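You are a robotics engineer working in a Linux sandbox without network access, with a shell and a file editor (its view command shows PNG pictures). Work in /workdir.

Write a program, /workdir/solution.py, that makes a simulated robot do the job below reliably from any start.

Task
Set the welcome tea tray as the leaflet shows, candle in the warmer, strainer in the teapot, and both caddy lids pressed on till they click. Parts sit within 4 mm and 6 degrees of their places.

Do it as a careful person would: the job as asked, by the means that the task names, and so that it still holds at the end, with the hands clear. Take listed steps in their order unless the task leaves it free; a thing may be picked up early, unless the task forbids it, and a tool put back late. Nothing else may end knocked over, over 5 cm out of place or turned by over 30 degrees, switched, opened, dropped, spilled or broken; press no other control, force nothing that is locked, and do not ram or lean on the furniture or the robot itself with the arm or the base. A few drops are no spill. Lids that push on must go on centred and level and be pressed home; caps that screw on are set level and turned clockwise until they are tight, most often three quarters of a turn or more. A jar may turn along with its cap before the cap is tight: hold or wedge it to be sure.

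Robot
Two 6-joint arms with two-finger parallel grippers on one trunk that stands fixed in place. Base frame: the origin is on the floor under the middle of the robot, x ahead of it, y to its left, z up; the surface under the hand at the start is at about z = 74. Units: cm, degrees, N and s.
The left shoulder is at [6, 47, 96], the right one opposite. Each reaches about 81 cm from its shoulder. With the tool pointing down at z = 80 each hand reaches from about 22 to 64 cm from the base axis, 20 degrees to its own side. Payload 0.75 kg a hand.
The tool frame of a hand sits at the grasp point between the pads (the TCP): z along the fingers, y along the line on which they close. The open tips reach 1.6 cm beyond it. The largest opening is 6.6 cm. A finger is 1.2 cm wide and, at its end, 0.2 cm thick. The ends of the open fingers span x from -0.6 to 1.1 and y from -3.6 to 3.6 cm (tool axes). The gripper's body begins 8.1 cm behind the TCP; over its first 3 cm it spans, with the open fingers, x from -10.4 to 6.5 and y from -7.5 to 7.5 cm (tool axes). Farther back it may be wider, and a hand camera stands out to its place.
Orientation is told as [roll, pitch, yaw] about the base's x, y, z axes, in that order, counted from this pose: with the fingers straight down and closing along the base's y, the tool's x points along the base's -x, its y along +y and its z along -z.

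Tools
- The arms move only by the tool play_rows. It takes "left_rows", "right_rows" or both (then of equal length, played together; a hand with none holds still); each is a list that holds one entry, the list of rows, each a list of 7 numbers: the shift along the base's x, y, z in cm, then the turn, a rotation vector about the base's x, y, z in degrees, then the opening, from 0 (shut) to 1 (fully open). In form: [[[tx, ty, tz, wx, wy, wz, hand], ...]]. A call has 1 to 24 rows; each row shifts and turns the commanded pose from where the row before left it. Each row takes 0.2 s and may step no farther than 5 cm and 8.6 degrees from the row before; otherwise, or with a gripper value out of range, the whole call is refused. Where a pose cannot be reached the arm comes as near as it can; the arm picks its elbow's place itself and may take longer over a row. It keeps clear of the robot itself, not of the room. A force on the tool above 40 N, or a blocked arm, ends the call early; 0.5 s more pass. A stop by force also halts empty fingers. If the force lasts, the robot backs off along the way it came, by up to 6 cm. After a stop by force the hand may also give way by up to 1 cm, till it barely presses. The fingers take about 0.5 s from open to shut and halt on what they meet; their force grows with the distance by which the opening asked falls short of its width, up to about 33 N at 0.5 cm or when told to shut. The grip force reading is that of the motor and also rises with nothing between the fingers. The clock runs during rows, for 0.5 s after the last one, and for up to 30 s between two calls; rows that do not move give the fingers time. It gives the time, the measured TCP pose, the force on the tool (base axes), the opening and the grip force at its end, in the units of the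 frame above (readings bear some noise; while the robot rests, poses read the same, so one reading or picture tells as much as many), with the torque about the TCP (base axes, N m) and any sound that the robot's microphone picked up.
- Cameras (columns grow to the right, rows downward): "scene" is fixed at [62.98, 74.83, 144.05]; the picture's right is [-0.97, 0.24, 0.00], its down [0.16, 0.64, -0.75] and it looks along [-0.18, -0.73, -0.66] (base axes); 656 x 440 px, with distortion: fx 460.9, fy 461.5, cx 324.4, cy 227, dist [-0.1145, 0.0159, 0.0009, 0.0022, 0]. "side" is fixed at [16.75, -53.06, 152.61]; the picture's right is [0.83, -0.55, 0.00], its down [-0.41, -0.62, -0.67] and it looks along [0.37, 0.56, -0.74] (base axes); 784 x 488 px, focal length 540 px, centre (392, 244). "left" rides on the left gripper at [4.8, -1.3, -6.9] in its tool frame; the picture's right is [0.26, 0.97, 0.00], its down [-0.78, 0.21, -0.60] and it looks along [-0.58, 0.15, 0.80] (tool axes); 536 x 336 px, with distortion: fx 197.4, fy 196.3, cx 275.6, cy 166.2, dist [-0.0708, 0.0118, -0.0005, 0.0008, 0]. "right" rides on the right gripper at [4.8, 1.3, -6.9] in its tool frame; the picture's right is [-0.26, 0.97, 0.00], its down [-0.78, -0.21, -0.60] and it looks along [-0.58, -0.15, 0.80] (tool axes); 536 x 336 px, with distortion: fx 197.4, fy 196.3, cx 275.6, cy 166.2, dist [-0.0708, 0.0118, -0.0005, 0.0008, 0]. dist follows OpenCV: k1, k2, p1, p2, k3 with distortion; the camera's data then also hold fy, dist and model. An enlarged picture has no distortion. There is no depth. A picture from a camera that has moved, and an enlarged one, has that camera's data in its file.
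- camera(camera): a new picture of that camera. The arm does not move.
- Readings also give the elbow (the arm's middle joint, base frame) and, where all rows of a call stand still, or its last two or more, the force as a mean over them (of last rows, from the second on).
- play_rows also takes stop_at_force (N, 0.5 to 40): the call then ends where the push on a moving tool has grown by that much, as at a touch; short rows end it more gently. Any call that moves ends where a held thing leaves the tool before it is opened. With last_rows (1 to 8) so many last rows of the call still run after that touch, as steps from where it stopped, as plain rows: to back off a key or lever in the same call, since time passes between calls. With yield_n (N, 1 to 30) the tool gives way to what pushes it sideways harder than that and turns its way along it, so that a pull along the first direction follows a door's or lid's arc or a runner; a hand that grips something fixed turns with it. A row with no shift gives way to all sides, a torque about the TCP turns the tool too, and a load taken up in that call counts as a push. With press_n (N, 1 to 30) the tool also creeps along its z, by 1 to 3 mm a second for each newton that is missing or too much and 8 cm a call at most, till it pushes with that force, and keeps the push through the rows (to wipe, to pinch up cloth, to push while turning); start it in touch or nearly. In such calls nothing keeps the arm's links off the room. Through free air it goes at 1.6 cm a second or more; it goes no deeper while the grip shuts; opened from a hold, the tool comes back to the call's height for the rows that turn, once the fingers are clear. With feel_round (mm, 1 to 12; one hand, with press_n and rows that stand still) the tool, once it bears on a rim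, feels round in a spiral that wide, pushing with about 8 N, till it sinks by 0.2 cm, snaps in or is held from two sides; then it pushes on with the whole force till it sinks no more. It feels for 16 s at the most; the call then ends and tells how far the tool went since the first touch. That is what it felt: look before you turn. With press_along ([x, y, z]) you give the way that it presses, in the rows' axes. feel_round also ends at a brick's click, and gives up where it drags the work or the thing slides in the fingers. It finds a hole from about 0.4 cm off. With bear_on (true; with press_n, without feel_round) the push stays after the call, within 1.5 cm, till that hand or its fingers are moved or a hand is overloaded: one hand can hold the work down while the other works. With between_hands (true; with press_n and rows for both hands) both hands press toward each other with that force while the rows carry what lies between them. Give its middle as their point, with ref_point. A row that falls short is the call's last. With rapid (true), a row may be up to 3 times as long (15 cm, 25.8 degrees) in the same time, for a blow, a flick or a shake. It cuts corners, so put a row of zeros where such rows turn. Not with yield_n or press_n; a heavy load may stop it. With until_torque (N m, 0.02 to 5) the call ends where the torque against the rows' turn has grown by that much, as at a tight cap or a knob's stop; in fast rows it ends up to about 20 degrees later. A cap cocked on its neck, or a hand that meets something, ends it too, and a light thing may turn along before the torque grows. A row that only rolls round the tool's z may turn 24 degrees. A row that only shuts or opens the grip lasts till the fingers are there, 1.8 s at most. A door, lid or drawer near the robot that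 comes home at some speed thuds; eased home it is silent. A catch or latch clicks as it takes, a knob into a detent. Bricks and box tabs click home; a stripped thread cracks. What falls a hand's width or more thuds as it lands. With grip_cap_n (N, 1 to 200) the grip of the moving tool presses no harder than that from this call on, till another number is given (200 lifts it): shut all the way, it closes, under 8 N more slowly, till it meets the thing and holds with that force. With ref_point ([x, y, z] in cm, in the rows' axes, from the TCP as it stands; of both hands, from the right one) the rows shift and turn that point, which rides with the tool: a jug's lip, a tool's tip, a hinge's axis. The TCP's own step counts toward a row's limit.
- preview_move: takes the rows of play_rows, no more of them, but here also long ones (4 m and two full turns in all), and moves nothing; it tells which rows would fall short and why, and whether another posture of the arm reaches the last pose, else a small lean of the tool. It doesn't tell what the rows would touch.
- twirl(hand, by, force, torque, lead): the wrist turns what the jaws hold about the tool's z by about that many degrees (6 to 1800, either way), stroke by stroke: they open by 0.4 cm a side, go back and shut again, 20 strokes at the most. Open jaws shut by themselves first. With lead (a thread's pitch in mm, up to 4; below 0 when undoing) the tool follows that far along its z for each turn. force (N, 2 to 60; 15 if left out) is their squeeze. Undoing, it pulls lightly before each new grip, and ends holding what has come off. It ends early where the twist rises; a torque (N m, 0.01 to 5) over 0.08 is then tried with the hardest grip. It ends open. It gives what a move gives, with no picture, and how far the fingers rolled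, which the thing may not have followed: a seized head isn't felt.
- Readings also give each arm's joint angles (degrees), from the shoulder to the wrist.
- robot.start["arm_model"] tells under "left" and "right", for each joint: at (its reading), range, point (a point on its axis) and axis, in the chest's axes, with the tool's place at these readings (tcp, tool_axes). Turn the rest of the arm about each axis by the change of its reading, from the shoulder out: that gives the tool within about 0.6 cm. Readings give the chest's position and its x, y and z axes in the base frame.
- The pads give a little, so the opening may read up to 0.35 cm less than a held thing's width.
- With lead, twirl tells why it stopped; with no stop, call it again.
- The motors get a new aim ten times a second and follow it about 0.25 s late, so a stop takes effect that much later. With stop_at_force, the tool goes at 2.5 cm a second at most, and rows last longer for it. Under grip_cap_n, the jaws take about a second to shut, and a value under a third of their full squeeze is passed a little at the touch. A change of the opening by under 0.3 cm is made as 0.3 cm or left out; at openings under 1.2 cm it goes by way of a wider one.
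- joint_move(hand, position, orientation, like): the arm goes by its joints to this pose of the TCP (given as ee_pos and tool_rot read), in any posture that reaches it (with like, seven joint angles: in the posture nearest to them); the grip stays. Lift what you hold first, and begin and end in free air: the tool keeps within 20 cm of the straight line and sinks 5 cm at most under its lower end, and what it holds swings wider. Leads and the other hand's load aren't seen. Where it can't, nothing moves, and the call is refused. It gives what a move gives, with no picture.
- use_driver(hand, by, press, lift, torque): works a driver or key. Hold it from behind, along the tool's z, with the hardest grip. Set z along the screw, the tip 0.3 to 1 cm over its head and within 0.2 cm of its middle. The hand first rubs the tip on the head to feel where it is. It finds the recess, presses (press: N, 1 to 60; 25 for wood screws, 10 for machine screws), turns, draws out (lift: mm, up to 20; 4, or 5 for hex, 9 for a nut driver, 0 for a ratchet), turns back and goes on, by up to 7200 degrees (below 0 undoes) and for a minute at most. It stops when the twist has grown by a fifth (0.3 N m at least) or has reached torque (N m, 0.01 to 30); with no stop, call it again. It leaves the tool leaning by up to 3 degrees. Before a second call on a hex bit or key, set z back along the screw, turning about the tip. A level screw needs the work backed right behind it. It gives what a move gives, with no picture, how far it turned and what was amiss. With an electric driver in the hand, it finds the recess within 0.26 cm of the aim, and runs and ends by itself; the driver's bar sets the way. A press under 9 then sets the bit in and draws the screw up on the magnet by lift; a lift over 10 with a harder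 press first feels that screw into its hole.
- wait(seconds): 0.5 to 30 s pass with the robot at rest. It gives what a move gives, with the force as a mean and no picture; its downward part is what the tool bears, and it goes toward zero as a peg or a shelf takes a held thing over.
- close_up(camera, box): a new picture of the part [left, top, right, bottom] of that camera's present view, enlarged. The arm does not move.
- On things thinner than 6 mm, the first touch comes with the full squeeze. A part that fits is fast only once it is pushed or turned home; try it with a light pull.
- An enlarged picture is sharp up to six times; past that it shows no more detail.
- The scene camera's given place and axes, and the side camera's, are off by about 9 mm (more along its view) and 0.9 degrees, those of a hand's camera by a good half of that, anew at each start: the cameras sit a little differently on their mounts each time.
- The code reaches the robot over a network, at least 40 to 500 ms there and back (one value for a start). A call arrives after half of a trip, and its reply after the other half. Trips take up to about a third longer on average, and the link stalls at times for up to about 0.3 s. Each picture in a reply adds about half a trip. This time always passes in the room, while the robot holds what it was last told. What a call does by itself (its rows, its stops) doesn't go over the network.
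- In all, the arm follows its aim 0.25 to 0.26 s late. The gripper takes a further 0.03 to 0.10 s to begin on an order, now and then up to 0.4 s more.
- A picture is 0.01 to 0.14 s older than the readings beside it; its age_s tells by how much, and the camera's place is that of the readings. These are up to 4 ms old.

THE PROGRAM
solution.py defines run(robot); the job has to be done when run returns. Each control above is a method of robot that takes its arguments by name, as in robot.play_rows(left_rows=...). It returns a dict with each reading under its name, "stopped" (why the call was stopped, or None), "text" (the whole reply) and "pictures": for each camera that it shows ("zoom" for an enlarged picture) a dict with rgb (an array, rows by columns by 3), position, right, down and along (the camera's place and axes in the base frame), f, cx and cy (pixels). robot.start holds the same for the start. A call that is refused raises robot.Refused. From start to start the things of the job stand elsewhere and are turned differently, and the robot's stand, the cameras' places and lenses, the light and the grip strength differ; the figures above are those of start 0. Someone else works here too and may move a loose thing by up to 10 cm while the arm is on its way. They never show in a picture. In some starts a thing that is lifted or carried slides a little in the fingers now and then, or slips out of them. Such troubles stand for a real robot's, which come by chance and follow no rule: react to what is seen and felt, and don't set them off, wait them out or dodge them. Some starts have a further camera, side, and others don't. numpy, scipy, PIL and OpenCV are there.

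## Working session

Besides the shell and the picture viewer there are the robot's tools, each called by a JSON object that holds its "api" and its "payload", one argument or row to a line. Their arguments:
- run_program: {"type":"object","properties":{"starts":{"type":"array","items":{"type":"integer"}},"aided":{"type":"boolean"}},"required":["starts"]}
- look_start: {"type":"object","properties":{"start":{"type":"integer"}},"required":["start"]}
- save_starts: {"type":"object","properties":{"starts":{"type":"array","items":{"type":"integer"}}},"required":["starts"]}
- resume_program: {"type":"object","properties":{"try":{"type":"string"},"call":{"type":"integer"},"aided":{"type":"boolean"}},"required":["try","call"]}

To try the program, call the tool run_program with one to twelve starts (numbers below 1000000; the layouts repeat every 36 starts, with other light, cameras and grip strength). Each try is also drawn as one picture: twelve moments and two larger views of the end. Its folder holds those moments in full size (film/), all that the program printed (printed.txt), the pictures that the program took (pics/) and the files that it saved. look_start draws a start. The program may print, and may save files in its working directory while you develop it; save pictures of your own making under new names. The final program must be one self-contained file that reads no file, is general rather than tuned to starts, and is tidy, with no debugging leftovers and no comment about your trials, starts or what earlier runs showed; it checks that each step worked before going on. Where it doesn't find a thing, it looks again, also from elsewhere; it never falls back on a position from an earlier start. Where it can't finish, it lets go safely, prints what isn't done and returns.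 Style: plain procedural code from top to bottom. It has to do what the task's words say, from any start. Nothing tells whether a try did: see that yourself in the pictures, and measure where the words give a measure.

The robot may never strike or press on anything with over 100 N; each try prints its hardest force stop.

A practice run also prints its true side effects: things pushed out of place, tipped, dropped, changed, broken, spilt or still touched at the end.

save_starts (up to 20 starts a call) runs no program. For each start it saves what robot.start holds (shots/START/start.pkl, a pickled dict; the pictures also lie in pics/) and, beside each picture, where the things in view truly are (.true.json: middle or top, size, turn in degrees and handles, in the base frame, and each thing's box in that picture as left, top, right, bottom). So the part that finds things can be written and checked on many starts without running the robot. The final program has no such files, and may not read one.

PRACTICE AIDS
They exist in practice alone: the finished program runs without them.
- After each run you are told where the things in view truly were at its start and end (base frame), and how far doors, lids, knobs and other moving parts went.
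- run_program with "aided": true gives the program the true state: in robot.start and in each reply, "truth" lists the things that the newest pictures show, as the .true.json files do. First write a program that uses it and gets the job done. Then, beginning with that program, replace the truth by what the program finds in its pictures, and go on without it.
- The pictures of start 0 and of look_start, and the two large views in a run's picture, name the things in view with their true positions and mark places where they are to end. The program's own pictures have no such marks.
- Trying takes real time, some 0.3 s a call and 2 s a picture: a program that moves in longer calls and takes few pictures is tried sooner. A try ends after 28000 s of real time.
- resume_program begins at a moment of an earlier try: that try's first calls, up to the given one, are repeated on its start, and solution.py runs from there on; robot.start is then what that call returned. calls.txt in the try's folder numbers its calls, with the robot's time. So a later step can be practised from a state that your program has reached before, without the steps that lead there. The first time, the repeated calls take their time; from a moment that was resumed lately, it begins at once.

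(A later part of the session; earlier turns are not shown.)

```bash
cd /workdir; cat src/c_edges.py src/d_arms.py
```

```text
# ------------------------------------------------------------------ pictures and edges
# A thing is a dict with "name", "kind" and "pose". A view is a picture with the pose of its camera.

FAR = 500.0


def make_view(picture):
    axes = np.array([picture["right"], picture["down"], picture["along"]], float).T
    rgb = np.ascontiguousarray(picture["rgb"], np.uint8)
    read = pose(Rotation.from_matrix(axes).as_matrix(), picture["position"])
    return {"rgb": rgb, "read": read, "pose": read.copy(), "f": picture["f"],
            "scale": np.array([picture["f"], picture.get("fy") or picture["f"]]),
            "centre": np.array([picture["cx"], picture["cy"]]),
            "dist": np.zeros(5) if picture.get("dist") is None else np.array(picture["dist"], float),
            "log": cv2.GaussianBlur(np.log(rgb.astype(np.float32) + 25), (0, 0), 0.7),
            "fingers": np.full(rgb.shape[:2], FAR, np.float32)}


def to_pixels(view, local):
    """Pixels of points given in the camera's frame; far outside the picture where they are not in front."""
    depth = np.maximum(local[..., 2], 0.1)
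    x, y = local[..., 0] / depth, local[..., 1] / depth
    k1, k2, p1, p2, k3 = view["dist"]
    r2 = np.minimum(x * x + y * y, 4.0)
    k = np.maximum(1 + r2 * (k1 + r2 * (k2 + r2 * k3)), 0.7)
    bent = np.stack([x * k + 2 * p1 * x * y + p2 * (r2 + 2 * x * x), y * k + p1 * (r2 + 2 * y * y) + 2 * p2 * x * y], -1)
    return bent * view["scale"] + view["centre"] - 0.5


def project(view, points):
    return to_pixels(view, apply(inverse(view["pose"]), points))


def in_picture(view, pixels, border=0):
    height, width = view["rgb"].shape[:2]
    return ((pixels[..., 0] >= border) & (pixels[..., 0] <= width - 1 - border)
            & (pixels[..., 1] >= border) & (pixels[..., 1] <= height - 1 - border))


def lookup(image, pixels):
    """Image values at an array of pixels."""
    flat = pixels.reshape(-1, 2).astype(np.float32)
    padded = np.zeros((len(flat) // 1024 + 1, 1024, 2), np.float32)
    padded.reshape(-1, 2)[:len(flat)] = flat
    values = cv2.remap(image, padded, None, cv2.INTER_LINEAR, borderMode=cv2.BORDER_REPLICATE)
    return values.reshape(padded.size // 2, -1)[:len(flat)].reshape(pixels.shape[:-1] + image.shape[2:])


def draw_fingers(view, mount, width):
    """Notes for each pixel of a hand's view how far away the finger is that shows there."""
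    sections = apply(inverse(mount), finger_sections(np.linspace(1.6, -7.2, 23), width))
    for piece in np.concatenate([sections[:, :-1], sections[:, 1:]], 2).swapaxes(0, 1).reshape(-1, 8, 3):
        if piece[:, 2].min() > 0.5:
            hull = cv2.convexHull(np.rint(to_pixels(view, piece)).astype(np.int32))
            cv2.fillConvexPoly(view["fingers"], hull, float(np.linalg.norm(piece, axis=1).mean() - 0.3))
    view["fingers"] = cv2.erode(view["fingers"], np.ones((7, 7), np.uint8))


def in_sight(view, points, pixels):
    """Which points lie in the picture and are not behind the fingers."""
    return in_picture(view, pixels, 1) & (lookup(view["fingers"], pixels)
                                          > np.linalg.norm(points - view["pose"][:3, 3], axis=-1))


def hidden(points, eye, things):
    """Which of the points lie behind one of the things, seen from the eye."""
    ways, lengths = unit(eye - points), np.linalg.norm(eye - points, axis=1)
    blocked = np.zeros(len(points), bool)
    for thing in things:
        radius, height = extent(thing["kind"])
        back = inverse(thing["pose"])
        P, W = apply(back, points), ways @ back[:3, :3].T
        middle = np.array([0, 0, height / 2])
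        nearest = np.einsum("ij,ij->i", middle - P, W)
        half = radius ** 2 + height ** 2 / 4 - ((P + nearest[:, None] * W - middle) ** 2).sum(1)
        half = np.sqrt(np.maximum(half, 0))
        t, end = np.maximum(nearest - half, 0.12), np.minimum(nearest + half, lengths)
        live = np.flatnonzero((t < end) & ~blocked)
        for _ in range(40):
            if not len(live):
                break
            gap = distance(thing["kind"], P[live] + t[live, None] * W[live])
            blocked[live[gap < -0.06]] = True
            t[live] += np.maximum(gap, 0.12)
            live = live[(gap >= -0.06) & (t[live] < end[live])]
    return blocked


def outline(view, thing, things, spacing=4.0):
    """The thing's edges that this view can see: points, and normals square to edge and line of sight."""
    eye, kind = view["pose"][:3, 3], thing["kind"]
    local_eye = apply(inverse(thing["pose"]), eye)
    step = spacing * max(np.linalg.norm(local_eye) - 2, 6) / view["f"]
    parts = (finger_edges(step) if kind == "fingers" else tray_edges(local_eye, step) if kind == "tray"
             else round_edges(kind, local_eye, step))
    points = apply(thing["pose"], np.vstack([p for p, _ in parts]))
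    normals = np.cross(np.vstack([t for _, t in parts]) @ thing["pose"][:3, :3].T, unit(points - eye))
    keep = in_sight(view, points, project(view, points)) & (np.linalg.norm(normals, axis=1) > 0.25)
    points, normals = points[keep], unit(normals[keep])
    if kind != "fingers" and len(points):
        keep = ~hidden(points, eye, [thing] + [other for other in things if other is not thing])
        points, normals = points[keep], normals[keep]
    return points, normals


def find_edges(view, points, normals, reach):
    """Searches across each edge point. Gives the best few offsets in pixels, their weights and a pixel's size."""
    depth = np.linalg.norm(points - view["pose"][:3, 3], axis=1, keepdims=True)
    pixels = project(view, points)
    across = project(view, points + normals * depth / view["f"]) - pixels
    size = depth[:, 0] / np.linalg.norm(across, axis=1) / view["f"]
    across = unit(across)
    offsets = np.arange(-reach - 1.5, reach + 1.6, 0.5)
    line = pixels[:, None] + offsets[None, :, None] * across[:, None]
    side = across[:, None, ::-1] * (-1, 1)
    values = lookup(view["log"], line) + lookup(view["log"], line + side) + lookup(view["log"], line - side)
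    slope = np.linalg.norm(values[:, 2:] - values[:, :-2], axis=2) / 3
    before, here, after = slope[:, :-2], slope[:, 1:-1], slope[:, 2:]
    strength = np.where((here > before) & (here >= after) & in_sight(view, points[:, None], line[:, 2:-2]), here, 0)
    where = offsets[2:-2] + 0.25 * (before - after) / np.minimum(before - 2 * here + after, -1e-9)
    best = np.argsort(-strength, axis=1)[:, :4]
    strength, where = np.take_along_axis(strength, best, 1), np.take_along_axis(where, best, 1)
    weight = strength ** 2 / (strength ** 2 + 0.04 ** 2)
    return where * (weight > 0), weight, size


def fit_edges(view, shown, things, loose, expected, doubt, reaches=(4, 2)):
    """Moves the loose items (things, or the view itself) till the edges of the shown things fit the picture.

    expected and doubt are the items' poses and their joint covariance as known before. Gives the covariance
    afterwards and, by name, the share of each shown thing's edge points that were found and their number.
    """
    slots = {id(item): slice(6 * k, 6 * k + 6) for k, item in enumerate(loose)}
    prior, found = np.linalg.inv(doubt), {}
    for reach in reaches:
        blocks = []
        for thing in shown:
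            points, normals = outline(view, thing, things)
            if len(points) < 6:
                continue
            where, weight, size = find_edges(view, points, normals, reach)
            J = np.zeros((len(points), len(prior)))
            for item, sign in ((view, -1), (thing, 1)):
                if id(item) in slots:
                    lever = np.radians(np.cross(points - item["pose"][:3, 3], normals))
                    J[:, slots[id(item)]] = sign * np.c_[normals, lever] / size[:, None]
            trust = np.full(len(points), min(1, 60 / len(points)) ** 0.5 / 4)
            blocks.append((J, where, weight, trust, thing["name"]))
        if not blocks:
            break
        J, where, weight, trust = (np.concatenate([block[k] for block in blocks]) for k in range(4))
        start = np.concatenate([difference(item["pose"], before) for item, before in zip(loose, expected)])
        step, finest = np.zeros(len(prior)), max(reach / 6, 0.5)
        for sigma in np.r_[np.geomspace(reach / 2, finest, 6), finest, finest]:
            miss = where - (J @ step)[:, None]
            share = weight ** 2 * np.exp(-0.5 * (miss / sigma) ** 2)
            share *= (trust / (share.sum(1) + 0.12) / sigma ** 2)[:, None]
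            A = (J * share.sum(1, keepdims=True)).T @ J + prior
            step += np.linalg.solve(A, J.T @ (share * miss).sum(1) - prior @ (start + step))
        doubt = np.linalg.inv(A)
        for item in loose:
            item["pose"] = nudged(item["pose"], step[slots[id(item)]])
        found = {name: (float(((abs(where - (J @ step)[:, None]) < 1.0) * weight).max(1).mean()), len(J))
                 for J, where, weight, _, name in blocks}
    return doubt, found


def edge_distances(view):
    """For eight edge directions, how far each pixel is from an edge that runs that way."""
    if "edges" not in view:
        smooth = cv2.GaussianBlur(view["log"], (0, 0), 0.6)
        gx, gy = cv2.Sobel(smooth, -1, 1, 0) / 8, cv2.Sobel(smooth, -1, 0, 1) / 8
        xx, yy, xy = (gx * gx).sum(2), (gy * gy).sum(2), (gx * gy).sum(2)
        angle, size = 0.5 * np.arctan2(2 * xy, xx - yy), np.sqrt(xx + yy)
        gx, gy = (np.clip(size * w * 20000, -32000, 32000).astype(np.int16) for w in (np.cos(angle), np.sin(angle)))
        edge = cv2.Canny(gx, gy, 400, 900, L2gradient=True) > 0
        maps = [cv2.distanceTransform((~(edge & (abs(np.sin(angle - k * np.pi / 8)) < 0.36))).astype(np.uint8),
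                                      cv2.DIST_L2, 3) for k in range(8)]
        view["edges"] = np.minimum(np.array(maps), 60).astype(np.float16)
    return view["edges"]


def match_scores(view, local, directions, sigma):
    """How well sets of edge points (set, point, xyz in the camera's frame) lie on edges of the picture."""
    pixels = to_pixels(view, local)
    inside = in_picture(view, pixels)
    index = np.where(inside[..., None], pixels + 0.5, 0).astype(int)
    gap = edge_distances(view)[directions, index[..., 1], index[..., 0]].astype(np.float32)
    inside &= view["fingers"][index[..., 1], index[..., 0]] > np.linalg.norm(local, axis=-1)
    return np.where(inside, 1 / (1 + (gap / sigma) ** 2), 0.3)


def edge_directions(view, points, normals):
    eye = view["pose"][:3, 3]
    way = project(view, points + 0.01 * np.cross(normals, unit(points - eye))) - project(view, points)
    return np.rint(np.arctan2(way[:, 0], -way[:, 1]) * 8 / np.pi).astype(int) % 8


def search(view, item, shown, things, doubt, tries=800):
    """Coarse search for the pose of the view or of one thing, as far afield as the covariance says."""
    edges = [outline(view, thing, things, 7.0) for thing in shown]
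    points, normals = np.vstack([p for p, _ in edges]), np.vstack([n for _, n in edges])
    if len(points) < 12:
        return 0.0
    random = np.random.default_rng(0)
    pick = random.permutation(len(points))[:160]
    points, directions = points[pick], edge_directions(view, points[pick], normals[pick])
    root = np.linalg.cholesky(doubt)
    origin, back = item["pose"][:3, 3], inverse(view["pose"])
    draws = random.standard_normal((2 * tries, 6)) * 1.2
    draws[0] = 0
    for sigma, width in ((4.0, 0.45), (3.0, 0.25), (2.2, 0.14), (1.6, 0.08), (1.3, 0.04), (1.2, 0)):
        steps = draws @ root.T
        turns = Rotation.from_rotvec(steps[:, 3:], degrees=True).as_matrix()
        if item is view:
            moved = (points - origin - steps[:, None, :3]) @ turns + origin
        else:
            moved = (points - origin) @ turns.transpose(0, 2, 1) + origin + steps[:, None, :3]
        scores = match_scores(view, apply(back, moved), directions, sigma).mean(1)
        order = np.argsort(0.003 * (draws ** 2).sum(1) - scores)
        best = draws[order[:30]]
        draws = np.vstack([best, best[random.integers(30, size=tries) * random.integers(31, size=tries) // 30]
                           + random.standard_normal((tries, 6)) * width * random.uniform(0.3, 1.5, (tries, 1))])
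    item["pose"] = nudged(item["pose"], steps[order[0]])
    return float(scores[order[0]])


# ------------------------------------------------------------------ the arms
# The motors sag and stick, so each joint is told more than it is to go: ARMS keeps what it was last told ("aim"),
# where it reads ("q") and by how much it sags. "errors" are what the cameras tell about the readings: six joint
# offsets, and six numbers of slack in the tool's own frame.

HANDS = ("left", "right")
SIDE = {"left": -1, "right": 1}
SHOULDER = {"left": np.array([6.0, 47.0, 96.0]), "right": np.array([6.0, -47.0, 96.0])}
UPPER_ARM, BEND, FOREARM, HAND = np.hypot(30, 6), np.degrees(np.arctan2(6, 30)), 30.0, 20.0
LOWEST = np.array([-170, -100, 19, -170, 10, -170])
HIGHEST = np.array([170, 69.8, 170, 170, 122, 170])
SAG = np.array([0, 1.1, 0.6, 0, 0.1, 0])
STICK = np.array([0.12, 0.75, 0.45, 0.2, 0.25, 0.5])
DOWN = np.diag([-1.0, 1.0, -1.0])
TIP = np.array([0.43, 0, 1.6])
ARMS = {}


class Trouble(Exception):
    """A step did not go as planned."""


def arm_poses(hand, q):
    """The elbow's place and the tool's pose for joint angles."""
    waist = rot("z", SIDE[hand] * q[..., 0])
    elbow = SHOULDER[hand] + (waist @ rot("y", q[..., 1] + BEND))[..., 2] * UPPER_ARM
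    forearm = waist @ rot("y", q[..., 1] + q[..., 2])
    R = forearm @ rot("z", SIDE[hand] * q[..., 3]) @ rot("y", q[..., 4]) @ rot("z", SIDE[hand] * q[..., 5])
    return elbow, pose(R, elbow + forearm[..., 2] * FOREARM + R[..., 2] * HAND)


def joint_angles(hand, T):
    """Joint angles for tool poses; the arm is straight where a pose is too far."""
    x, y, z = np.moveaxis(T[..., :3, 3] - HAND * T[..., :3, 2] - SHOULDER[hand], -1, 0)
    elbow = np.arccos(np.clip((x * x + y * y + z * z - UPPER_ARM ** 2 - FOREARM ** 2) / (2 * UPPER_ARM * FOREARM), -1, 1))
    shoulder = np.arctan2(np.hypot(x, y), z) - np.arctan2(FOREARM * np.sin(elbow), UPPER_ARM + FOREARM * np.cos(elbow))
    waist, shoulder, elbow = np.degrees([np.arctan2(y, x), shoulder, elbow])
    M = (rot("z", waist) @ rot("y", shoulder + elbow)).swapaxes(-1, -2) @ T[..., :3, :3]
    twist, pitch, roll = np.degrees([np.arctan2(M[..., 1, 2], M[..., 0, 2]), np.arccos(np.clip(M[..., 2, 2], -1, 1)),
                                     np.arctan2(M[..., 2, 1], -M[..., 2, 0])])
    return np.stack([SIDE[hand] * waist, shoulder - BEND, elbow + BEND, SIDE[hand] * twist, pitch, SIDE[hand] * roll], -1)


def true_tool(hand, q=None, errors=None):
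    """Where the fingers truly are at these readings."""
    errors = ARMS[hand]["errors"] if errors is None else errors
    return arm_poses(hand, (ARMS[hand]["q"] if q is None else q) + errors[:6])[1] @ nudged(np.eye(4), errors[6:])


def readings_for(hand, T):
    """The readings at which the fingers truly have these poses."""
    errors = ARMS[hand]["errors"]
    return joint_angles(hand, T @ inverse(nudged(np.eye(4), errors[6:]))) - errors[:6]


def within_reach(hand, T):
    """Readings for the pose, or for the nearest one toward the shoulder that the arm can take."""
    back = unit((SHOULDER[hand] - T[:3, 3] + HAND * T[:3, 2]) * (1, 1, 0))
    q = readings_for(hand, pose(np.tile(T[:3, :3], (200, 1, 1)), T[:3, 3] + np.outer(np.arange(200) * 0.05, back)))
    return np.clip(q[np.argmax((q[:, 2] >= LOWEST[2]) & (q[:, 1] <= HIGHEST[1]))], LOWEST - 3, HIGHEST + 3)


def tool_pose(place, azimuth, tilt=0.0):
    """Fingers down, closing level, then tilted toward the azimuth. The camera is on the far side from it."""
    return pose(rot("z", azimuth) @ rot("y", -tilt) @ DOWN, place)


def take_readings(reply):
    for hand, arm in ARMS.items():
        if hand + "_ee_pos" not in reply:
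            continue
        R = Rotation.from_euler("xyz", reply[hand + "_tool_rot"], degrees=True).as_matrix() @ DOWN
        arm["read"], arm["width"] = pose(R, reply[hand + "_ee_pos"]), reply[hand + "_width"]
        q = np.delete(np.array(reply[hand + "_joint angles"], float), 2)
        poses = arm_poses(hand, q + np.vstack([np.zeros(6), 0.1 * np.eye(6)]))[1]
        weights = np.array([30, 30, 30, 8, 8, 8])
        J = np.array([difference(T, poses[0]) * 10 * weights for T in poses[1:]]).T
        arm["q"] = q + np.linalg.solve(J.T @ J + 100 * np.eye(6), J.T @ (difference(arm["read"], poses[0]) * weights))
    return reply


def eased(length):
    """Positions along a way, a step of 1 at the most, that speed up and slow down gently."""
    count = 2
    while True:
        k = np.arange(count)
        steps = np.minimum(1, np.minimum(0.2 + 0.3 * k, 0.06 + 0.1 * k[::-1] + 0.045 * k[::-1] ** 2))
        if steps.sum() >= length:
            return np.cumsum(steps) * length / steps.sum()
        count += 1


def rows_through(hand, aims, pace):
    """Rows that take the arm through these aims, in calls of at most 24, each with the aim at its end."""
    fine = np.vstack([np.linspace(a, b, 8, endpoint=False) for a, b in zip(aims, aims[1:])] + [aims[-1]])
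    poses = arm_poses(hand, fine)[1]
    shifts = np.linalg.norm(np.diff(poses[:, :3, 3], axis=0), axis=1)
    turns = Rotation.from_matrix(poses[1:, :3, :3] @ poses[:-1, :3, :3].swapaxes(1, 2)).magnitude()
    sizes = np.max([shifts / 4.3, np.degrees(turns) / 7.6, abs(np.diff(fine, axis=0)).max(1) / 12], 0)
    way = np.r_[0, np.cumsum(sizes / pace + 1e-9)]
    count = int(way[-1] / 19.5) + 1
    calls, last = [], poses[0]
    for k in range(count):
        marks = k * way[-1] / count + eased(way[-1] / count)
        q = np.array([np.interp(marks, way, fine[:, j]) for j in range(6)]).T
        rows = []
        for T in arm_poses(hand, q)[1]:
            rows.append(difference(T, last).tolist() + [ARMS[hand]["opening"]])
            last = T
        calls.append((rows, q[-1]))
    return calls


def play(robot, hand, rows, **options):
    reply = take_readings(robot.play_rows(**{hand + "_rows": [rows]}, **options))
    if reply["stopped"]:
        ARMS[hand]["aim"], ARMS[hand]["astray"] = ARMS[hand]["q"] - ARMS[hand]["sag"], True
    return reply


def move(robot, hand, way, pace=1.0, free=True):
    """Takes the joints through these readings. Only a move through free air tells about the sag."""
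    arm = ARMS[hand]
    start, lead, aims = arm["q"], arm["aim"] - arm["q"] + arm["sag"], [arm["aim"]]
    for before, q in zip([start] + list(way), way):
        moving = abs(q - before) > 0.02
        lead = np.where(moving, STICK * np.sign(q - before), lead)
        if before is start:
            aims.append(start - arm["sag"] + lead)
        aims.append(np.clip(q - arm["sag"] + lead, LOWEST - 4, HIGHEST + (4, 0.1, 4, 4, 4, 4)))
    for rows, aim in rows_through(hand, aims, pace):
        arm["aim"] = aim
        reply = play(robot, hand, rows)
        if reply["stopped"]:
            raise Trouble(f"the {hand} arm was stopped: {reply['stopped']}")
    if free:
        lag = arm["q"] - arm["aim"]
        followed = moving & ((arm["q"] - start) * np.sign(lead) > 0.03) | (abs(q - start) > 3)
        arm["sag"] = np.where(followed, lag + lead.clip(-STICK, STICK), np.clip(arm["sag"], lag - STICK, lag + STICK))
        short = moving & ~followed
        arm["sag"] = np.where(short, lag + np.sign(lead) * (STICK - 0.08), arm["sag"])
    return reply


def straight_way(hand, start, goal):
    step = difference(goal, start)
    count = int(max(np.linalg.norm(step[:3]) / 1.5, np.linalg.norm(step[3:]) / 8)) + 1
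    return [within_reach(hand, nudged(start, step * k / count)) for k in range(1, count + 1)]


def way_to(hand, goal, point):
    """A straight way that brings a point of the tool to its place in the goal; if short, with the wrist at rest."""
    q, place = ARMS[hand]["q"].copy(), apply(goal, point)
    if np.linalg.norm(apply(true_tool(hand), point) - place) < 2:
        for _ in range(4):
            places = apply(true_tool(hand, q + np.vstack([np.zeros(6), 0.1 * np.eye(6)[:3]])), point[None])[:, 0]
            J = (places[1:] - places[0]).T * 10
            q[:3] += np.linalg.solve(J.T @ J + 2e-4 * np.eye(3), J.T @ (place - places[0]))
        T = true_tool(hand, q)
        if (np.linalg.norm(difference(T, goal)[3:]) < 1.8 and np.linalg.norm(apply(T, point) - place) < 0.03
                and q[2] > LOWEST[2] - 3 and q[1] < HIGHEST[1] + 0.3):
            return [q]
    return straight_way(hand, true_tool(hand), goal)


def steer(robot, hand, goal, point, sideways=0.05, upward=0.12, tries=6):
    """Moves till the point of the tool reads as near to its place as asked. Gives what is left over."""
    for attempt in range(tries + 1):
        miss = apply(true_tool(hand), point) - apply(goal, point)
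        turn = np.linalg.norm(difference(true_tool(hand), goal)[3:])
        if attempt == tries or np.hypot(*miss[:2]) < sideways and abs(miss[2]) < upward and turn < 2.2:
            return miss
        move(robot, hand, way_to(hand, goal, point), 0.5)


def set_fingers(robot, hand, width, force=200):
    ARMS[hand]["opening"] = float(np.clip(width / OPEN, 0, 1))
    return play(robot, hand, [[0, 0, 0, 0, 0, 0, ARMS[hand]["opening"]]] * 2, grip_cap_n=force)


def go_by_joints(robot, hand, T):
    """A move to a pose that is given outright, so that the arm's aim is known again."""
    arm, q = ARMS[hand], joint_angles(hand, T)
    angles = Rotation.from_matrix(T[:3, :3] @ DOWN).as_euler("xyz", degrees=True)
    take_readings(robot.joint_move(hand=hand, position=T[:3, 3].tolist(), orientation=angles.tolist(),
                                   like=np.insert(q, 2, 0).tolist()))
    arm.update(aim=q, sag=SAG.copy(), astray=False)
```

```bash
cd /workdir; cat src/e_world.py src/f_find.py src/h_survey.py exp3.py
```

```text
# ------------------------------------------------------------------ what is known about the table
# One Kalman filter holds both arms' errors and the poses of all things, so each picture of a hand's camera
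# calibrates the arm and locates the things at once. A held thing is kept apart, as its pose in the tool.

KINDS = {"tray": "tray", "warmer": "warmer", "candle": "candle", "ring": "ring", "teapot": "teapot",
         "strainer": "strainer", "lid": "lid", "green": "caddy", "red": "caddy", "cap 1": "cap", "cap 2": "cap",
         "cup 1": "cup", "cup 2": "cup", "milk 1": "milk", "milk 2": "milk"}
SLOTS = {"left": slice(0, 12), "right": slice(12, 24)}
SLOTS.update({name: slice(24 + 6 * k, 30 + 6 * k) for k, name in enumerate(KINDS)})
OFFSETS = np.array([1.2, 1.2, 2.0, 2.5, 3.0, 3.0])
SLACK = np.array([0.14, 0.14, 0.12, 0.3, 0.3, 0.3])
THINGS, WORLD = {}, {}


def spread(sideways, upward, tilt, turn):
    return np.diag(np.square([sideways, sideways, upward, tilt, tilt, turn]))


def forget(name, doubt):
    WORLD["doubt"][SLOTS[name]] = 0
    WORLD["doubt"][:, SLOTS[name]] = 0
    WORLD["doubt"][SLOTS[name], SLOTS[name]] = doubt


def loosen(thing, sideways, upward=0.0, tilt=0.0, turn=0.0):
    slot = SLOTS[thing["name"]]
    WORLD["doubt"][slot, slot] += spread(sideways, upward, tilt, turn if thing["kind"] in ("tray", "teapot") else 0)


def put_on_map(name, T, sideways=0.3, upward=0.01, tilt=0.05):
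    thing = THINGS.setdefault(name, {"name": name, "kind": KINDS[name]})
    thing.update(pose=T, misses=0, held=False)
    forget(name, spread(sideways, upward, tilt, 10 * sideways if name in ("tray", "teapot") else 0.01))
    WORLD["heights"] = None
    return thing


def standing(*but):
    return [thing for thing in THINGS.values() if not thing["held"] and not any(thing is other for other in but)]


def camera_pose(view, errors=None):
    return true_tool(view["hand"], view["q"], errors) @ ARMS[view["hand"]]["mount"]


def take_view(robot, hand):
    view = make_view(robot.camera(camera=hand)["pictures"][hand])
    view.update(hand=hand, tool=ARMS[hand]["read"])
    return view


def prepare(view):
    arm = ARMS[view["hand"]]
    view["q"] = joint_angles(view["hand"], view["read"] @ inverse(arm["read mount"]))
    view["pose"] = camera_pose(view)
    draw_fingers(view, arm["mount"], arm["width"])
    return view


def calibrate_mount(hand, views):
    """Finds where the camera sits, as read and in truth, from pictures in which the open fingers stay put."""
    mounts = np.median([inverse(view["tool"]) @ view["read"] for view in views], 0)
    read = pose(Rotation.from_matrix(mounts[:3, :3]).as_matrix(), mounts[:3, 3])
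    view = {key: views[0][key] for key in ("rgb", "f", "scale", "centre", "dist")}
    view.update(pose=read, log=np.median([each["log"] for each in views], 0),
                fingers=np.full_like(views[0]["fingers"], FAR))
    fingers, doubt = [{"name": "fingers", "kind": "fingers", "pose": np.eye(4)}], spread(0.35, 0.45, 0.35, 0.35)
    search(view, view, fingers, fingers, doubt, 2000)
    fit_edges(view, fingers, fingers, [view], [read], doubt, (3, 2, 2))
    ARMS[hand].update({"read mount": read, "mount": view["pose"]})


def agreement(found):
    """The share of all edge points that were found."""
    return sum(share * count for share, count in found.values()) / (sum(count for _, count in found.values()) + 10)


def observe(view, tries=500):
    """Takes one view into the filter. Gives each shown thing's share of edges found, and their number."""
    arm, slot = ARMS[view["hand"]], SLOTS[view["hand"]]
    way = difference(view["read"], arm.get("last look", np.eye(4)))
    keep = 0.97 * np.exp(-np.linalg.norm(way[:3]) / 12 - np.linalg.norm(way[3:]) / 40)
    S, slack = WORLD["doubt"], slice(slot.start + 6, slot.stop)
    arm["last look"] = view["read"]
    arm["errors"][6:] *= keep
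    S[slack] *= keep
    S[:, slack] *= keep
    S[slack, slack] += np.diag((1 - keep ** 2) * SLACK ** 2)
    view["pose"] = camera_pose(view)
    eye = view["pose"][:3, 3]
    near = [thing for thing in standing() if np.linalg.norm(thing["pose"][:3, 3] - eye) < 55]
    for thing in THINGS.values():
        if thing["held"]:
            thing["pose"] = true_tool(view["hand"], view["q"]) @ thing["grip"]
    blocking = near + [thing for thing in THINGS.values() if thing["held"]]
    shown = [thing for thing in near if not thing["misses"] and len(outline(view, thing, [], 8.0)[0]) > 3]
    if not shown:
        return {}
    H = np.zeros((6 + 6 * len(shown), len(S)))
    H[:6, slot] = np.array([difference(camera_pose(view, arm["errors"] + 0.01 * e), view["pose"]) * 100
                            for e in np.eye(12)]).T
    for k, thing in enumerate(shown):
        loosen(thing, 0.012, 0.004, 0.02, 0.03)
        H[6 + 6 * k:12 + 6 * k, SLOTS[thing["name"]]] = np.eye(6)
    loose, before = [view] + shown, H @ S @ H.T
    expected = [item["pose"] for item in loose]
    search(view, view, shown, blocking, before[:6, :6] + spread(0.1, 0.1, 0.1, 0.1), tries)
    after, found = fit_edges(view, shown, blocking, loose, expected, before)
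    step = np.concatenate([difference(item["pose"], T) for item, T in zip(loose, expected)])
    if agreement(found) < 0.4:
        for item, T in zip(loose, expected):
            item["pose"] = T
        return found
    gain = np.linalg.solve(before, H @ S).T
    for hand in HANDS:
        ARMS[hand]["errors"] += gain[SLOTS[hand]] @ step
    for thing in standing(*shown):
        thing["pose"] = nudged(thing["pose"], gain[SLOTS[thing["name"]]] @ step)
    S -= gain @ (before - after) @ gain.T
    S[:] = (S + S.T) / 2
    WORLD["heights"] = None
    return found


def refit(view, thing, doubt, tries=0):
    """Fits one thing to a view whose pose is taken as known. Gives the share of its edges that were found."""
    things, expected = list(THINGS.values()), thing["pose"]
    if tries:
        search(view, thing, [thing], things, doubt, tries)
    found = fit_edges(view, [thing], things, [thing], [expected], doubt, (4, 2) if tries else (7, 4, 2))[1]
    return agreement(found)


# ------------------------------------------------------------------ finding things afresh

AREA = np.array([(22.0, -60.0), (88.0, 52.0)])
# The circles (radius, height) by which a kind of thing is spotted.
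CIRCLES = {"warmer": [(4.59, 4.2), (4.24, 4.2)], "teapot": [(3.0, 7.4), (2.56, 7.4)],
           "ring": [(4.6, 0.9), (1.98, 0.9)], "cup": [(2.89, 5.1), (2.59, 5.1)], "strainer": [(3.0, 4.2), (2.19, 5.1)],
           "caddy": [(1.99, 6.0)], "lid": [(2.7, 0.9)], "cap": [(2.3, 1.6)], "milk": [(1.82, 2.5)],
           "candle": [(1.89, 1.6)]}
# Where on a thing to take its colour (radius, height), and that colour beside the table's, in logarithms:
# red less green, blue less green, brightness.
COLOURS = {"warmer": ([(1, 0.4), (3, 0.8), (4.59, 2), (4.22, 3)], (-0.16, -0.01, -0.1)),
           "teapot": ([(4.66, 4.75), (4.15, 5.82), (2.8, 7.4)], (-0.17, 0.0, 0.1)),
           "ring": ([(2.5, 0.87), (4, 0.87)], (-0.04, 0.09, 0.1)),
           "cup": ([(2.75, 5.2), (2.78, 3.5), (2.55, 4.4)], (-0.03, 0.05, 0.25)),
           "strainer": ([(2.35, 2), (2.3, 5), (2.75, 4.18), (2.19, 4)], (-0.03, 0.09, 0.1)),
           "green": ([(2.19, 0.7), (2.19, 4.1)], (-0.4, -0.26, -0.9)),
           "red": ([(2.19, 0.7), (2.19, 4.1)], (0.7, 0.0, -0.9)),
           "lid": ([(1.7, 1.31), (2.3, 1.13)], (-0.17, 0.01, 0.25)),
           "cap": ([(0.8, 1.6), (1.7, 1.6)], (0.17, -0.62, -0.2)),
           "milk": ([(1.2, 2.5), (1.5, 2.5)], (-0.4, 0.5, -0.15)),
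           "candle": ([(0.8, 1.6), (1.4, 1.6)], (-0.02, 0.04, 0.55))}


def grid(area, cell, height):
    x, y = np.meshgrid(np.arange(area[0, 0], area[1, 0], cell), np.arange(area[0, 1], area[1, 1], cell), indexing="ij")
    return np.stack([x, y, np.full_like(x, height)], -1).astype(np.float32)


def colours_at(view, points):
    """Colours beside the table's, and which of the points are in sight."""
    pixels = project(view, points)
    r, g, b = np.moveaxis(np.log(lookup(view["rgb"], pixels) + np.float32(8)), -1, 0)
    colours = np.stack([r - g, b - g, (r + g + b) / 3], -1) - ARMS[view["hand"]].get("table", 0)
    return colours, in_sight(view, points, pixels)


def learn_table_colour(hand, views):
    ARMS[hand]["table"] = 0
    samples = [colours_at(view, grid(np.array([(30, -42), (72, 42)]), 1.0, TABLE)) for view in views]
    ARMS[hand]["table"] = np.median(np.vstack([colours[seen] for colours, seen in samples]), 0)


@functools.cache
def tray_templates():
    x, y = np.mgrid[-19:19.1:0.8, -19:19.1:0.8] - 0.1
    templates = []
    for yaw in range(0, 360, 6):
        u, v = np.moveaxis(np.stack([x, y], -1) @ rot("z", yaw)[:2, :2], -1, 0)
        out = np.maximum(abs(u) - TRAY_HALF[0], abs(v) - TRAY_HALF[1])
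        floor = np.any([np.hypot(u - a, v - b) < r for name, (a, b, r) in RECESSES.items() if KINDS[name] != "caddy"], 0)
        wood, cork = (out < 0) - 1.5 * ((out > 0) & (out < 2.5)), (out < 0) * (floor - 0.25)
        templates.append((yaw, np.dstack([wood, 2 * cork]).astype(np.float32) / float((out < 0).sum())))
    return templates


def spot_tray(view):
    """The likeliest pose of the tray in this view, by its brown wood and the cork in its recesses, and a score."""
    points = grid(AREA + [(-19, -19), (19, 19)], 0.8, TABLE + TRAY_DECK)
    colours, seen = colours_at(view, points)
    wood = np.clip(colours[..., 0] / 0.07 - 0.8, 0, 1) * seen
    cork = wood * np.clip(colours[..., 2] / 0.2 + 1.6, 0, 1)
    image, best = np.dstack([wood - 0.4 * seen, cork]).astype(np.float32), (-1, None)
    for yaw, template in tray_templates():
        _, score, _, (j, i) = cv2.minMaxLoc(cv2.matchTemplate(image, template, cv2.TM_CCORR))
        if score > best[0]:
            best = score, upright(*points[i + 24, j + 24, :2], yaw=yaw)
    return best


def edge_field(views, points):
    """Edge directions in a level plane as doubled angles, summed over the views, and how many views see each point."""
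    field, count = np.zeros(points.shape[:2] + (2,), np.float32), np.zeros(points.shape[:2], np.float32)
    for view in views:
        pixels = project(view, points)
        steep = unit(view["pose"][:3, 3].astype(np.float32) - points)[..., 2]
        seen = cv2.erode(in_sight(view, points, pixels).astype(np.float32), np.ones((3, 3))) * steep ** 2
        image = cv2.GaussianBlur(lookup(view["log"], pixels), (0, 0), 0.6)
        gx, gy = cv2.Sobel(image, -1, 0, 1) / 8, cv2.Sobel(image, -1, 1, 0) / 8
        xx, yy, xy = (np.einsum("ijk,ijk->ij", a, b) for a, b in ((gx, gx), (gy, gy), (gx, gy)))
        field += np.dstack([xx - yy, 2 * xy]) * (seen / (xx + yy + 0.035 ** 2))[..., None]
        count += seen
    return field, count


def circle_spots(views, kinds, area, floor, cell=0.22):
    """For each kind the places, best first, where the views show its circles."""
    fields, spots = {}, {}
    for kind in kinds:
        score = 0
        for radius, height in CIRCLES[kind]:
            points = grid(area, cell, floor + height)
            if height not in fields:
                fields[height] = edge_field(views, points)
            field, count = fields[height]
            x, y = np.mgrid[-25:26, -25:26] * cell
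            band, angle = np.exp(-0.5 * ((np.hypot(x, y) - radius) / 0.12) ** 2), 2 * np.arctan2(y, x)
            band /= band.sum()
            match = sum(cv2.filter2D(field[..., k], -1, band * wave(angle)) for k, wave in enumerate((np.cos, np.sin)))
            score = score + match / (cv2.filter2D(count, -1, band) + 0.25) / len(CIRCLES[kind])
        peaks = np.argwhere((score == cv2.dilate(score, np.ones((9, 9)))) & (score > 0.15))
        peaks = sorted(peaks, key=lambda peak: -score[tuple(peak)])[:14]
        spots[kind] = [(float(score[tuple(peak)]), points[tuple(peak)][:2]) for peak in peaks]
    return spots


def colour_match(views, thing):
    """From 1 where the thing's place has its colour down to 0."""
    probes, colour = COLOURS.get(thing["name"]) or COLOURS[thing["kind"]]
    points = np.vstack([circle(0, 0, z, r, 0.5)[0] for r, z in probes])
    points, taken = apply(thing["pose"], points), []
    for view in views:
        colours, seen = colours_at(view, points)
        if seen.any():
            taken.append(colours[seen][~hidden(points[seen], view["pose"][:3, 3], [thing])])
    if sum(map(len, taken)) < 5:
        return 0.0
    miss = np.vstack(taken) - colour
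    tolerance = 0.045 + 0.3 * np.hypot(*colour[:2])
    return float(np.exp(-0.5 * ((miss[:, :2] ** 2).sum(1) / tolerance ** 2 + (miss[:, 2] / 0.5) ** 2)).mean())


def teapot_turn(views, T):
    """T turned so that handle and spout lie where the views show green and their edges."""
    middles = np.vstack([along(np.array(a), np.array(b), 0.3) for tube in TUBES for a, b in zip(tube, tube[1:])])
    middles = middles[abs(middles[:, 0]) > 5.2]
    turns = T @ pose(rot("z", np.arange(0, 360, 2.0)))
    points, score = apply(turns, np.c_[middles[:, 0], np.zeros(len(middles)), middles[:, 1]]), 0
    body = {"kind": "teapot", "pose": T}
    for view in views:
        colours, seen = colours_at(view, points)
        green = np.exp(-0.5 * ((colours[..., :2] - COLOURS["teapot"][1][:2]) ** 2).sum(-1) / 0.07 ** 2)
        score = score + np.where(seen, green, 0.4).mean(1)
    return turns[np.argmax(score)]


def overlaps(thing, others):
    own = section(thing["kind"])[:, 0].max()
    for other in others:
        if other["kind"] == "tray":
            local = apply(inverse(other["pose"]), thing["pose"][:3, 3])
            if local[2] < 0.3 and (abs(local[:2]) < np.add(TRAY_HALF, own - 0.8)).all():
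                return True
        elif np.linalg.norm((thing["pose"] - other["pose"])[:2, 3]) < own + section(other["kind"])[:, 0].max() - 0.9:
            return True
    return False


def spot_things(views, names, area=AREA, floor=TABLE):
    """Looks for these things standing on a level. Gives the poses of those that the views show."""
    spots, guesses = circle_spots(views, {KINDS[name] for name in names}, area, floor), []
    others = [thing for thing in standing() if thing["name"] not in names]
    for name in names:
        for score, (x, y) in spots[KINDS[name]]:
            guess = {"name": name, "kind": KINDS[name], "pose": upright(x, y, floor)}
            if not overlaps(guess, others):
                guesses.append((score * colour_match(views, guess) ** 0.5, guess))
    chosen = {}
    for score, guess in sorted(guesses, key=lambda pair: -pair[0]):
        if score > 0.17 and guess["name"] not in chosen and not overlaps(guess, chosen.values()):
            chosen[guess["name"]] = dict(guess, score=score)
    if "teapot" in chosen:
        chosen["teapot"]["pose"] = teapot_turn(views, chosen["teapot"]["pose"])
    return chosen


def map_clutter(views):
    """Marks where something other than the job's things stands: no view shows bare table there."""
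    points = grid(AREA, 0.5, TABLE)
    bare, seen_by = np.zeros(points.shape[:2]), np.zeros(points.shape[:2])
    for view in views:
        colours, seen = colours_at(view, points)
        seen &= unit(view["pose"][:3, 3] - points)[..., 2] > 0.5
        bare += seen & (np.hypot(colours[..., 0], colours[..., 1]) < 0.06) & (abs(colours[..., 2] + 0.2) < 0.5)
        seen_by += seen
    taken = bare < 0.12 * seen_by + 0.5
    front = np.argmax((~taken).mean(1) > 0.4)
    for thing in standing():
        local = apply(inverse(thing["pose"]), points)
        taken &= np.min([distance(thing["kind"], local + UP * z) for z in np.arange(0.3, 8)], 0) > 1.3
        taken &= np.hypot(local[..., 0], local[..., 1]) > (5 if thing["kind"] == "teapot" else 0)
        taken &= np.hypot(local[..., 0], local[..., 1]) > extent(thing["kind"])[0] * (thing["kind"] not in ("tray", "teapot"))
    taken[:front + 3] = False
    taken = cv2.morphologyEx(taken.astype(np.uint8), cv2.MORPH_OPEN, np.ones((2, 2), np.uint8))
    WORLD.update(clutter=cv2.morphologyEx(taken, cv2.MORPH_CLOSE, np.ones((5, 5), np.uint8)),
                 front=float(points[front, 0, 0]), heights=None)


# ------------------------------------------------------------------ the first look round

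# Where a hand looks from: bearing from its shoulder toward the middle, distance, height, tilt, turn.
PARKED = (0, 32, 102, -10, 0)
LOOKOUTS = [(8, 52, 99, 0, 0), (26, 54, 99, 0, -40), (42, 54, 99, 0, 10), (46, 40, 102, -15, -30),
            (30, 42, 100, -10, 50), (20, 33, 100, -15, 0)]


def lookout(hand, bearing, reach, height, tilt, turn):
    place = SHOULDER[hand] + rot("z", SIDE[hand] * bearing) @ (reach, 0, height - SHOULDER[hand][2])
    return tool_pose(place, SIDE[hand] * (bearing + turn), tilt)


def walk_round(robot, hand):
    """Takes a picture from each lookout and parks the arm."""
    views = []
    for numbers in LOOKOUTS + [PARKED]:
        move(robot, hand, [joint_angles(hand, lookout(hand, *numbers))])
        views.append(take_view(robot, hand))
    return views


def start_up(robot):
    WORLD["doubt"] = np.eye(24 + 6 * len(KINDS))
    for hand in HANDS:
        ARMS[hand] = {"errors": np.zeros(12), "opening": 1.0}
    for hand in HANDS:
        go_by_joints(robot, hand, lookout(hand, *PARKED))


def calibrate(views):
    """Finds the tray and, from how it shows in the views, the errors of both arms."""
    for hand in HANDS:
        own = [view for view in views if view["hand"] == hand]
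        calibrate_mount(hand, own)
        learn_table_colour(hand, [prepare(view) for view in own])
    spotted = sorted(((spot_tray(view), view) for view in views), key=lambda pair: -pair[0][0])
    T = spotted[0][0][1]
    for tries in (4000, 1000):
        tray = put_on_map("tray", T, 2.0 if tries > 1000 else 0.5)
        for hand in HANDS:
            forget(hand, np.diag(np.r_[OFFSETS, SLACK] ** 2))
        for (score, _), view in spotted:
            if score > 0.25:
                observe(view, tries)
        T = tray["pose"]


def map_things(views):
    """Finds the things that are not on the map yet, and refines everything with them."""
    for _ in range(2):
        missing = [name for name in KINDS if name not in THINGS]
        if missing:
            for name, guess in spot_things(views, missing).items():
                put_on_map(name, guess["pose"])
            for view in views:
                observe(view)
    map_clutter(views)
import json, time, pickle
np.set_printoptions(precision=2,suppress=True,linewidth=220)
def run(robot):
    LOG=open("log.txt","w")
    def log(*a): LOG.write(" ".join(map(str,a))+"\n"); LOG.flush()
    t0=time.time()
    start_up(robot)
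    views=walk_round(robot,"left")+walk_round(robot,"right")
    pickle.dump([{k:v[k] for k in ("hand","tool","read")} for v in views],open("views.pkl","wb"))
    log("real",time.time()-t0)
    rng=np.random.default_rng(0); h="right"; arm=ARMS[h]
    for (b,r,z,tilt,turn) in [(35,45,92,0,0),(38,58,92,10,40),(38,68,92,35,0),(35,73,92,52,0)]:
        T=lookout(h,b,r,z,tilt,turn)
        move(robot,h,[within_reach(h,raised(T,4)),within_reach(h,T)])
        log("arrive",apply(true_tool(h),TIP)-apply(T,TIP),"sag",arm["sag"],"q",arm["q"])
        for d in ([0,0,-2],[.1,0,0],[0,-.15,0],[0,0,-1.2],[0,0,1.2]):
            T=nudged(T,np.r_[d,0,0,0]); out=[]
            for k in range(5):
                miss=steer(robot,h,T,TIP,tries=1); out.append(str(miss))
                if np.hypot(*miss[:2])<.05 and abs(miss[2])<.12: break
            log("  ",d," ".join(out),"turn",np.linalg.norm(difference(true_tool(h),T)[3:]).round(1))
    log("real",time.time()-t0,"cpu",time.process_time())
```

```bash
cd /workdir; ls runs/009_start1 runs/009_start1/pics; head -c 2500 runs/009_start1/calls.txt; ls runs; cat exp2.py | head -80
```

```text
runs/009_start1:
calls.txt
film
film.png
log.txt
pics
printed.txt
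solution.py
views.pkl

runs/009_start1/pics:
000_left.json
000_left.png
000_right.json
000_right.png
000_scene.json
000_scene.png
000_side.json
000_side.png
005_left.json
005_left.png
007_left.json
007_left.png
010_left.json
010_left.png
012_left.json
012_left.png
015_left.json
015_left.png
017_left.json
017_left.png
020_left.json
020_left.png
022_right.json
022_right.png
025_right.json
025_right.png
027_right.json
027_right.png
030_right.json
030_right.png
032_right.json
032_right.png
035_right.json
035_right.png
037_right.json
037_right.png
1 1.8 s joint_move
2 3.6 s joint_move
3 6.2 s play_rows
4 6.4 s camera
5 8.8 s play_rows
6 8.9 s camera
7 12.4 s play_rows
8 12.5 s camera
9 15.2 s play_rows
10 15.3 s camera
11 18.5 s play_rows
12 18.6 s camera
13 21.9 s play_rows
14 22.0 s camera
15 24.1 s play_rows
16 24.2 s camera
17 26.9 s play_rows
18 27.0 s camera
19 29.4 s play_rows
20 29.5 s camera
21 33.0 s play_rows
22 33.1 s camera
23 35.8 s play_rows
24 35.9 s camera
25 39.2 s play_rows
26 39.3 s camera
27 42.5 s play_rows
28 42.6 s camera
29 44.7 s play_rows
30 44.8 s camera
31 47.9 s play_rows
32 49.3 s play_rows
33 50.3 s play_rows
34 51.7 s play_rows
35 53.1 s play_rows
36 54.6 s play_rows
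37 56.0 s play_rows
38 57.2 s play_rows
39 58.6 s play_rows
40 59.9 s play_rows
41 61.3 s play_rows
42 62.7 s play_rows
43 64.1 s play_rows
44 65.5 s play_rows
45 67.1 s play_rows
46 68.8 s play_rows
47 69.8 s play_rows
48 71.0 s play_rows
49 72.4 s play_rows
50 73.8 s play_rows
51 76.6 s play_rows
52 78.4 s play_rows
53 80.3 s play_rows
54 81.5 s play_rows
55 82.9 s play_rows
56 84.3 s play_rows
57 85.8 s play_rows
58 87.2 s play_rows
59 88.2 s play_rows
60 89.2 s play_rows
61 90.6 s play_rows
62 92.0 s play_rows
63 93.3 s play_rows
64 94.9 s play_rows
65 96.5 s play_rows
66 98.1 s play_rows
67 99.5 s play_rows
68 100.9 s play_rows
69 102.5 s play_rows
70 103.8 s play_rows
71 105.2 s play_rows
72 108.2 s play_rows
73 109.8 s play_rows
74 111.0 s play_rows
75 112.4 s play_rows
76 113.6 s play_rows
77 115.3 s play_rows
78 116.7 s play_rows
79 118.1 s play_rows
80 119.2 s play_rows
81 120.3 s play_rows
82 121.9 s play_rows
83 122.9 s play_rows
84 124.3 s play_rows
85 125.3 s play_rows
86 126.8 s play_rows
87 128.2 s play_rows
88 129.6 s play_rows
89 131.2 s play_rows
90 132.6 s play_rows
91 134.2 s play_rows
92 136.5 s play_rows
93 138.1 s play_rows
94 139.5 s play_rows
95 140.9 s play_rows
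96 141.9 s play_rows
97 142.9 s play_rows
98 144.3 s play_rows
99 145.4 s play_rows
100 147.0 s play_rows
101 148.2 s play_rows
102 149.6 s play_rows
103 151.1 s play_rows
104 152.6 s play_rows
105 153.8 s play_rows
106 155.2 s play_rows
107 156.6 s play_rows
108 158.2 s play_rows
109 160.0 s play_rows
110 161.4 s play_rows
111 162.6 s play_rows
112 164.0 s play_rows
113 165.1 s play_rows
003_start0
004_start5
005_start0
006_start0
006_start2
006_start40
006_start7
007_start0
007_start2
007_start40
007_start7
008_start0
008_start2
008_start7
009_start1
009_start12
009_start19
009_start28
009_start33
009_start5
import json, time
def tool(p, az, tilt):
    return pose(rot("z", az) @ rot("y", -tilt) @ DOWN, p)
def run(robot):
    t0=time.time()
    S=robot.start
    LOG=open("log.txt","w")
    def print(*a): LOG.write(" ".join(map(str,a))+"\n"); LOG.flush()
    cmd={}
    for h,s in (("left",1),("right",-1)):
        robot.joint_move(hand=h,position=[38,s*22,102],orientation=[0,0,0]); cmd[h]=read([38,s*22,102],[0,0,0])
    qc={h:ik(h,cmd[h]) for h in SH}
    print("TRUTH",json.dumps(S["truth"]))
    def go(qs,tag,n=None,op=1.0,extra=0):
        if n is None:
            n=1
            while True:
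                ok=True
                for h in qs:
                    P=[fk(h,qc[h]+(qs[h]-qc[h])*i/n) for i in range(n+1)]
                    for a,b in zip(P,P[1:]):
                        if np.linalg.norm(a[:3,3]-b[:3,3])>4 or np.degrees(Rotation.from_matrix(b[:3,:3]@a[:3,:3].T).magnitude())>8: ok=False
                if ok: break
                n+=1
        rows={}
        for h in qs:
            R=[]
            for i in range(1,n+1):
                b=fk(h,qc[h]+(qs[h]-qc[h])*i/n); a=cmd[h]
                R.append([*(b[:3,3]-a[:3,3]),*np.degrees(Rotation.from_matrix(b[:3,:3]@a[:3,:3].T).as_rotvec()),op]); cmd[h]=b
            rows[h]=[[float(v) for v in r] for r in R]+[[0,0,0,0,0,0,op]]*extra; qc[h]=qs[h]
        for k in range(0,n+extra,24):
            r=robot.play_rows(**{h+"_rows":[rows[h][k:k+24]] for h in rows})
        print("MOVE",json.dumps(dict(tag=tag,t=r["t"],stopped=r["stopped"],**{h:dict(qc=list(np.round(qc[h],3)),pos=r[h+"_ee_pos"],rot=r[h+"_tool_rot"],q=r[h+"_joint angles"],f=r[h+"_contact_force"]) for h in qs})))
        return r

    def zoom(cam,p,c,size,tag):
        d=np.array(c)-p["position"]
        if d@p["along"]<3: return
        x,y=d@p["right"]/(d@p["along"]),d@p["down"]/(d@p["along"]); r2=x*x+y*y
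        if r2>2: return
        k=1+p["dist"][0]*r2+p["dist"][1]*r2*r2; u,v=p["cx"]+p["f"]*x*k,p["cy"]+p["f"]*y*k
        H,W=p["rgb"].shape[:2]; h=max(H/12,size*p["f"]/(d@p["along"])*0.7)
        if not(h*.6<u<W-h*.6 and h*.6<v<H-h*.6): return
        if cam!="scene" and p["rgb"][int(v),int(u)].max()<40: return
        r=robot.close_up(camera=cam,box=[int(max(u-h,0)),int(max(v-h,0)),int(min(u+h,W)),int(min(v+h,H))]); print("ZOOM",cam,tag)
    if abs(S["pictures"]["scene"]["position"][0]-62.98)<.1:
        go({"right":ik("right",tool([40,-45,105],0,0))},"away")
        for op in (1,0):
          for roll in (np.arange(-157.5,170,45) if op else np.arange(157.5,-170,-45)):
            T=tool([60,25,102],-14,80)@pose(rot("z",roll),[0,0,0]); q=ik("left",T); q[5]=(q[5]+180)%360-180
            q0=ik("left",tool([60,25,102],-14,80)); q=q0+[0,0,0,0,0,0]; q[5]=roll
            go({"left":q},f"grip {op} {roll}",op=op,extra=2)
            zoom("scene",S["pictures"]["scene"],fk("left",q)[:3,3]-7*fk("left",q)[:3,2],17,"grip")
        q[5]=0
        for op in (0,.25,.5,.75,1):
            go({"left":q,"right":ik("right",tool([60,-35,102],14,70))},f"open {op}",op=op,extra=2); robot.camera(camera="left"); robot.camera(camera="right")
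        return
    for i,(x,y,z,da,tilt) in enumerate([(40,26,92,0,-10),(44,26,85,0,10),(36,26,85,-50,10),(42,14,85,-60,0),(38,14,85,-120,0),(52,24,87,40,10),(56,26,88,-20,5)]):
        qs={}
        for h,s in (("left",1),("right",-1)):
            p=np.array([x,s*y,z],float); az=np.degrees(np.arctan2(p[1]-SH[h][1],p[0]-6))
            qs[h]=ik(h,tool(p,az+s*da,tilt))
        go({h:ik(h,pose(cmd[h][:3,:3],cmd[h][:3,3]+[0,0,4])) for h in qs},"up"); go(qs,f"go{i}",extra=4)
        for h in qs:
            p=robot.camera(camera=h)["pictures"][h]
            for t in S["truth"]:
                if np.linalg.norm(t["centre"]-p["position"])<27 and t["size"][2]>1 and "thin" not in t["name"]: zoom(h,p,t["centre"],max(t["size"]) if "tray" not in t["name"] else 18,t["name"])
```

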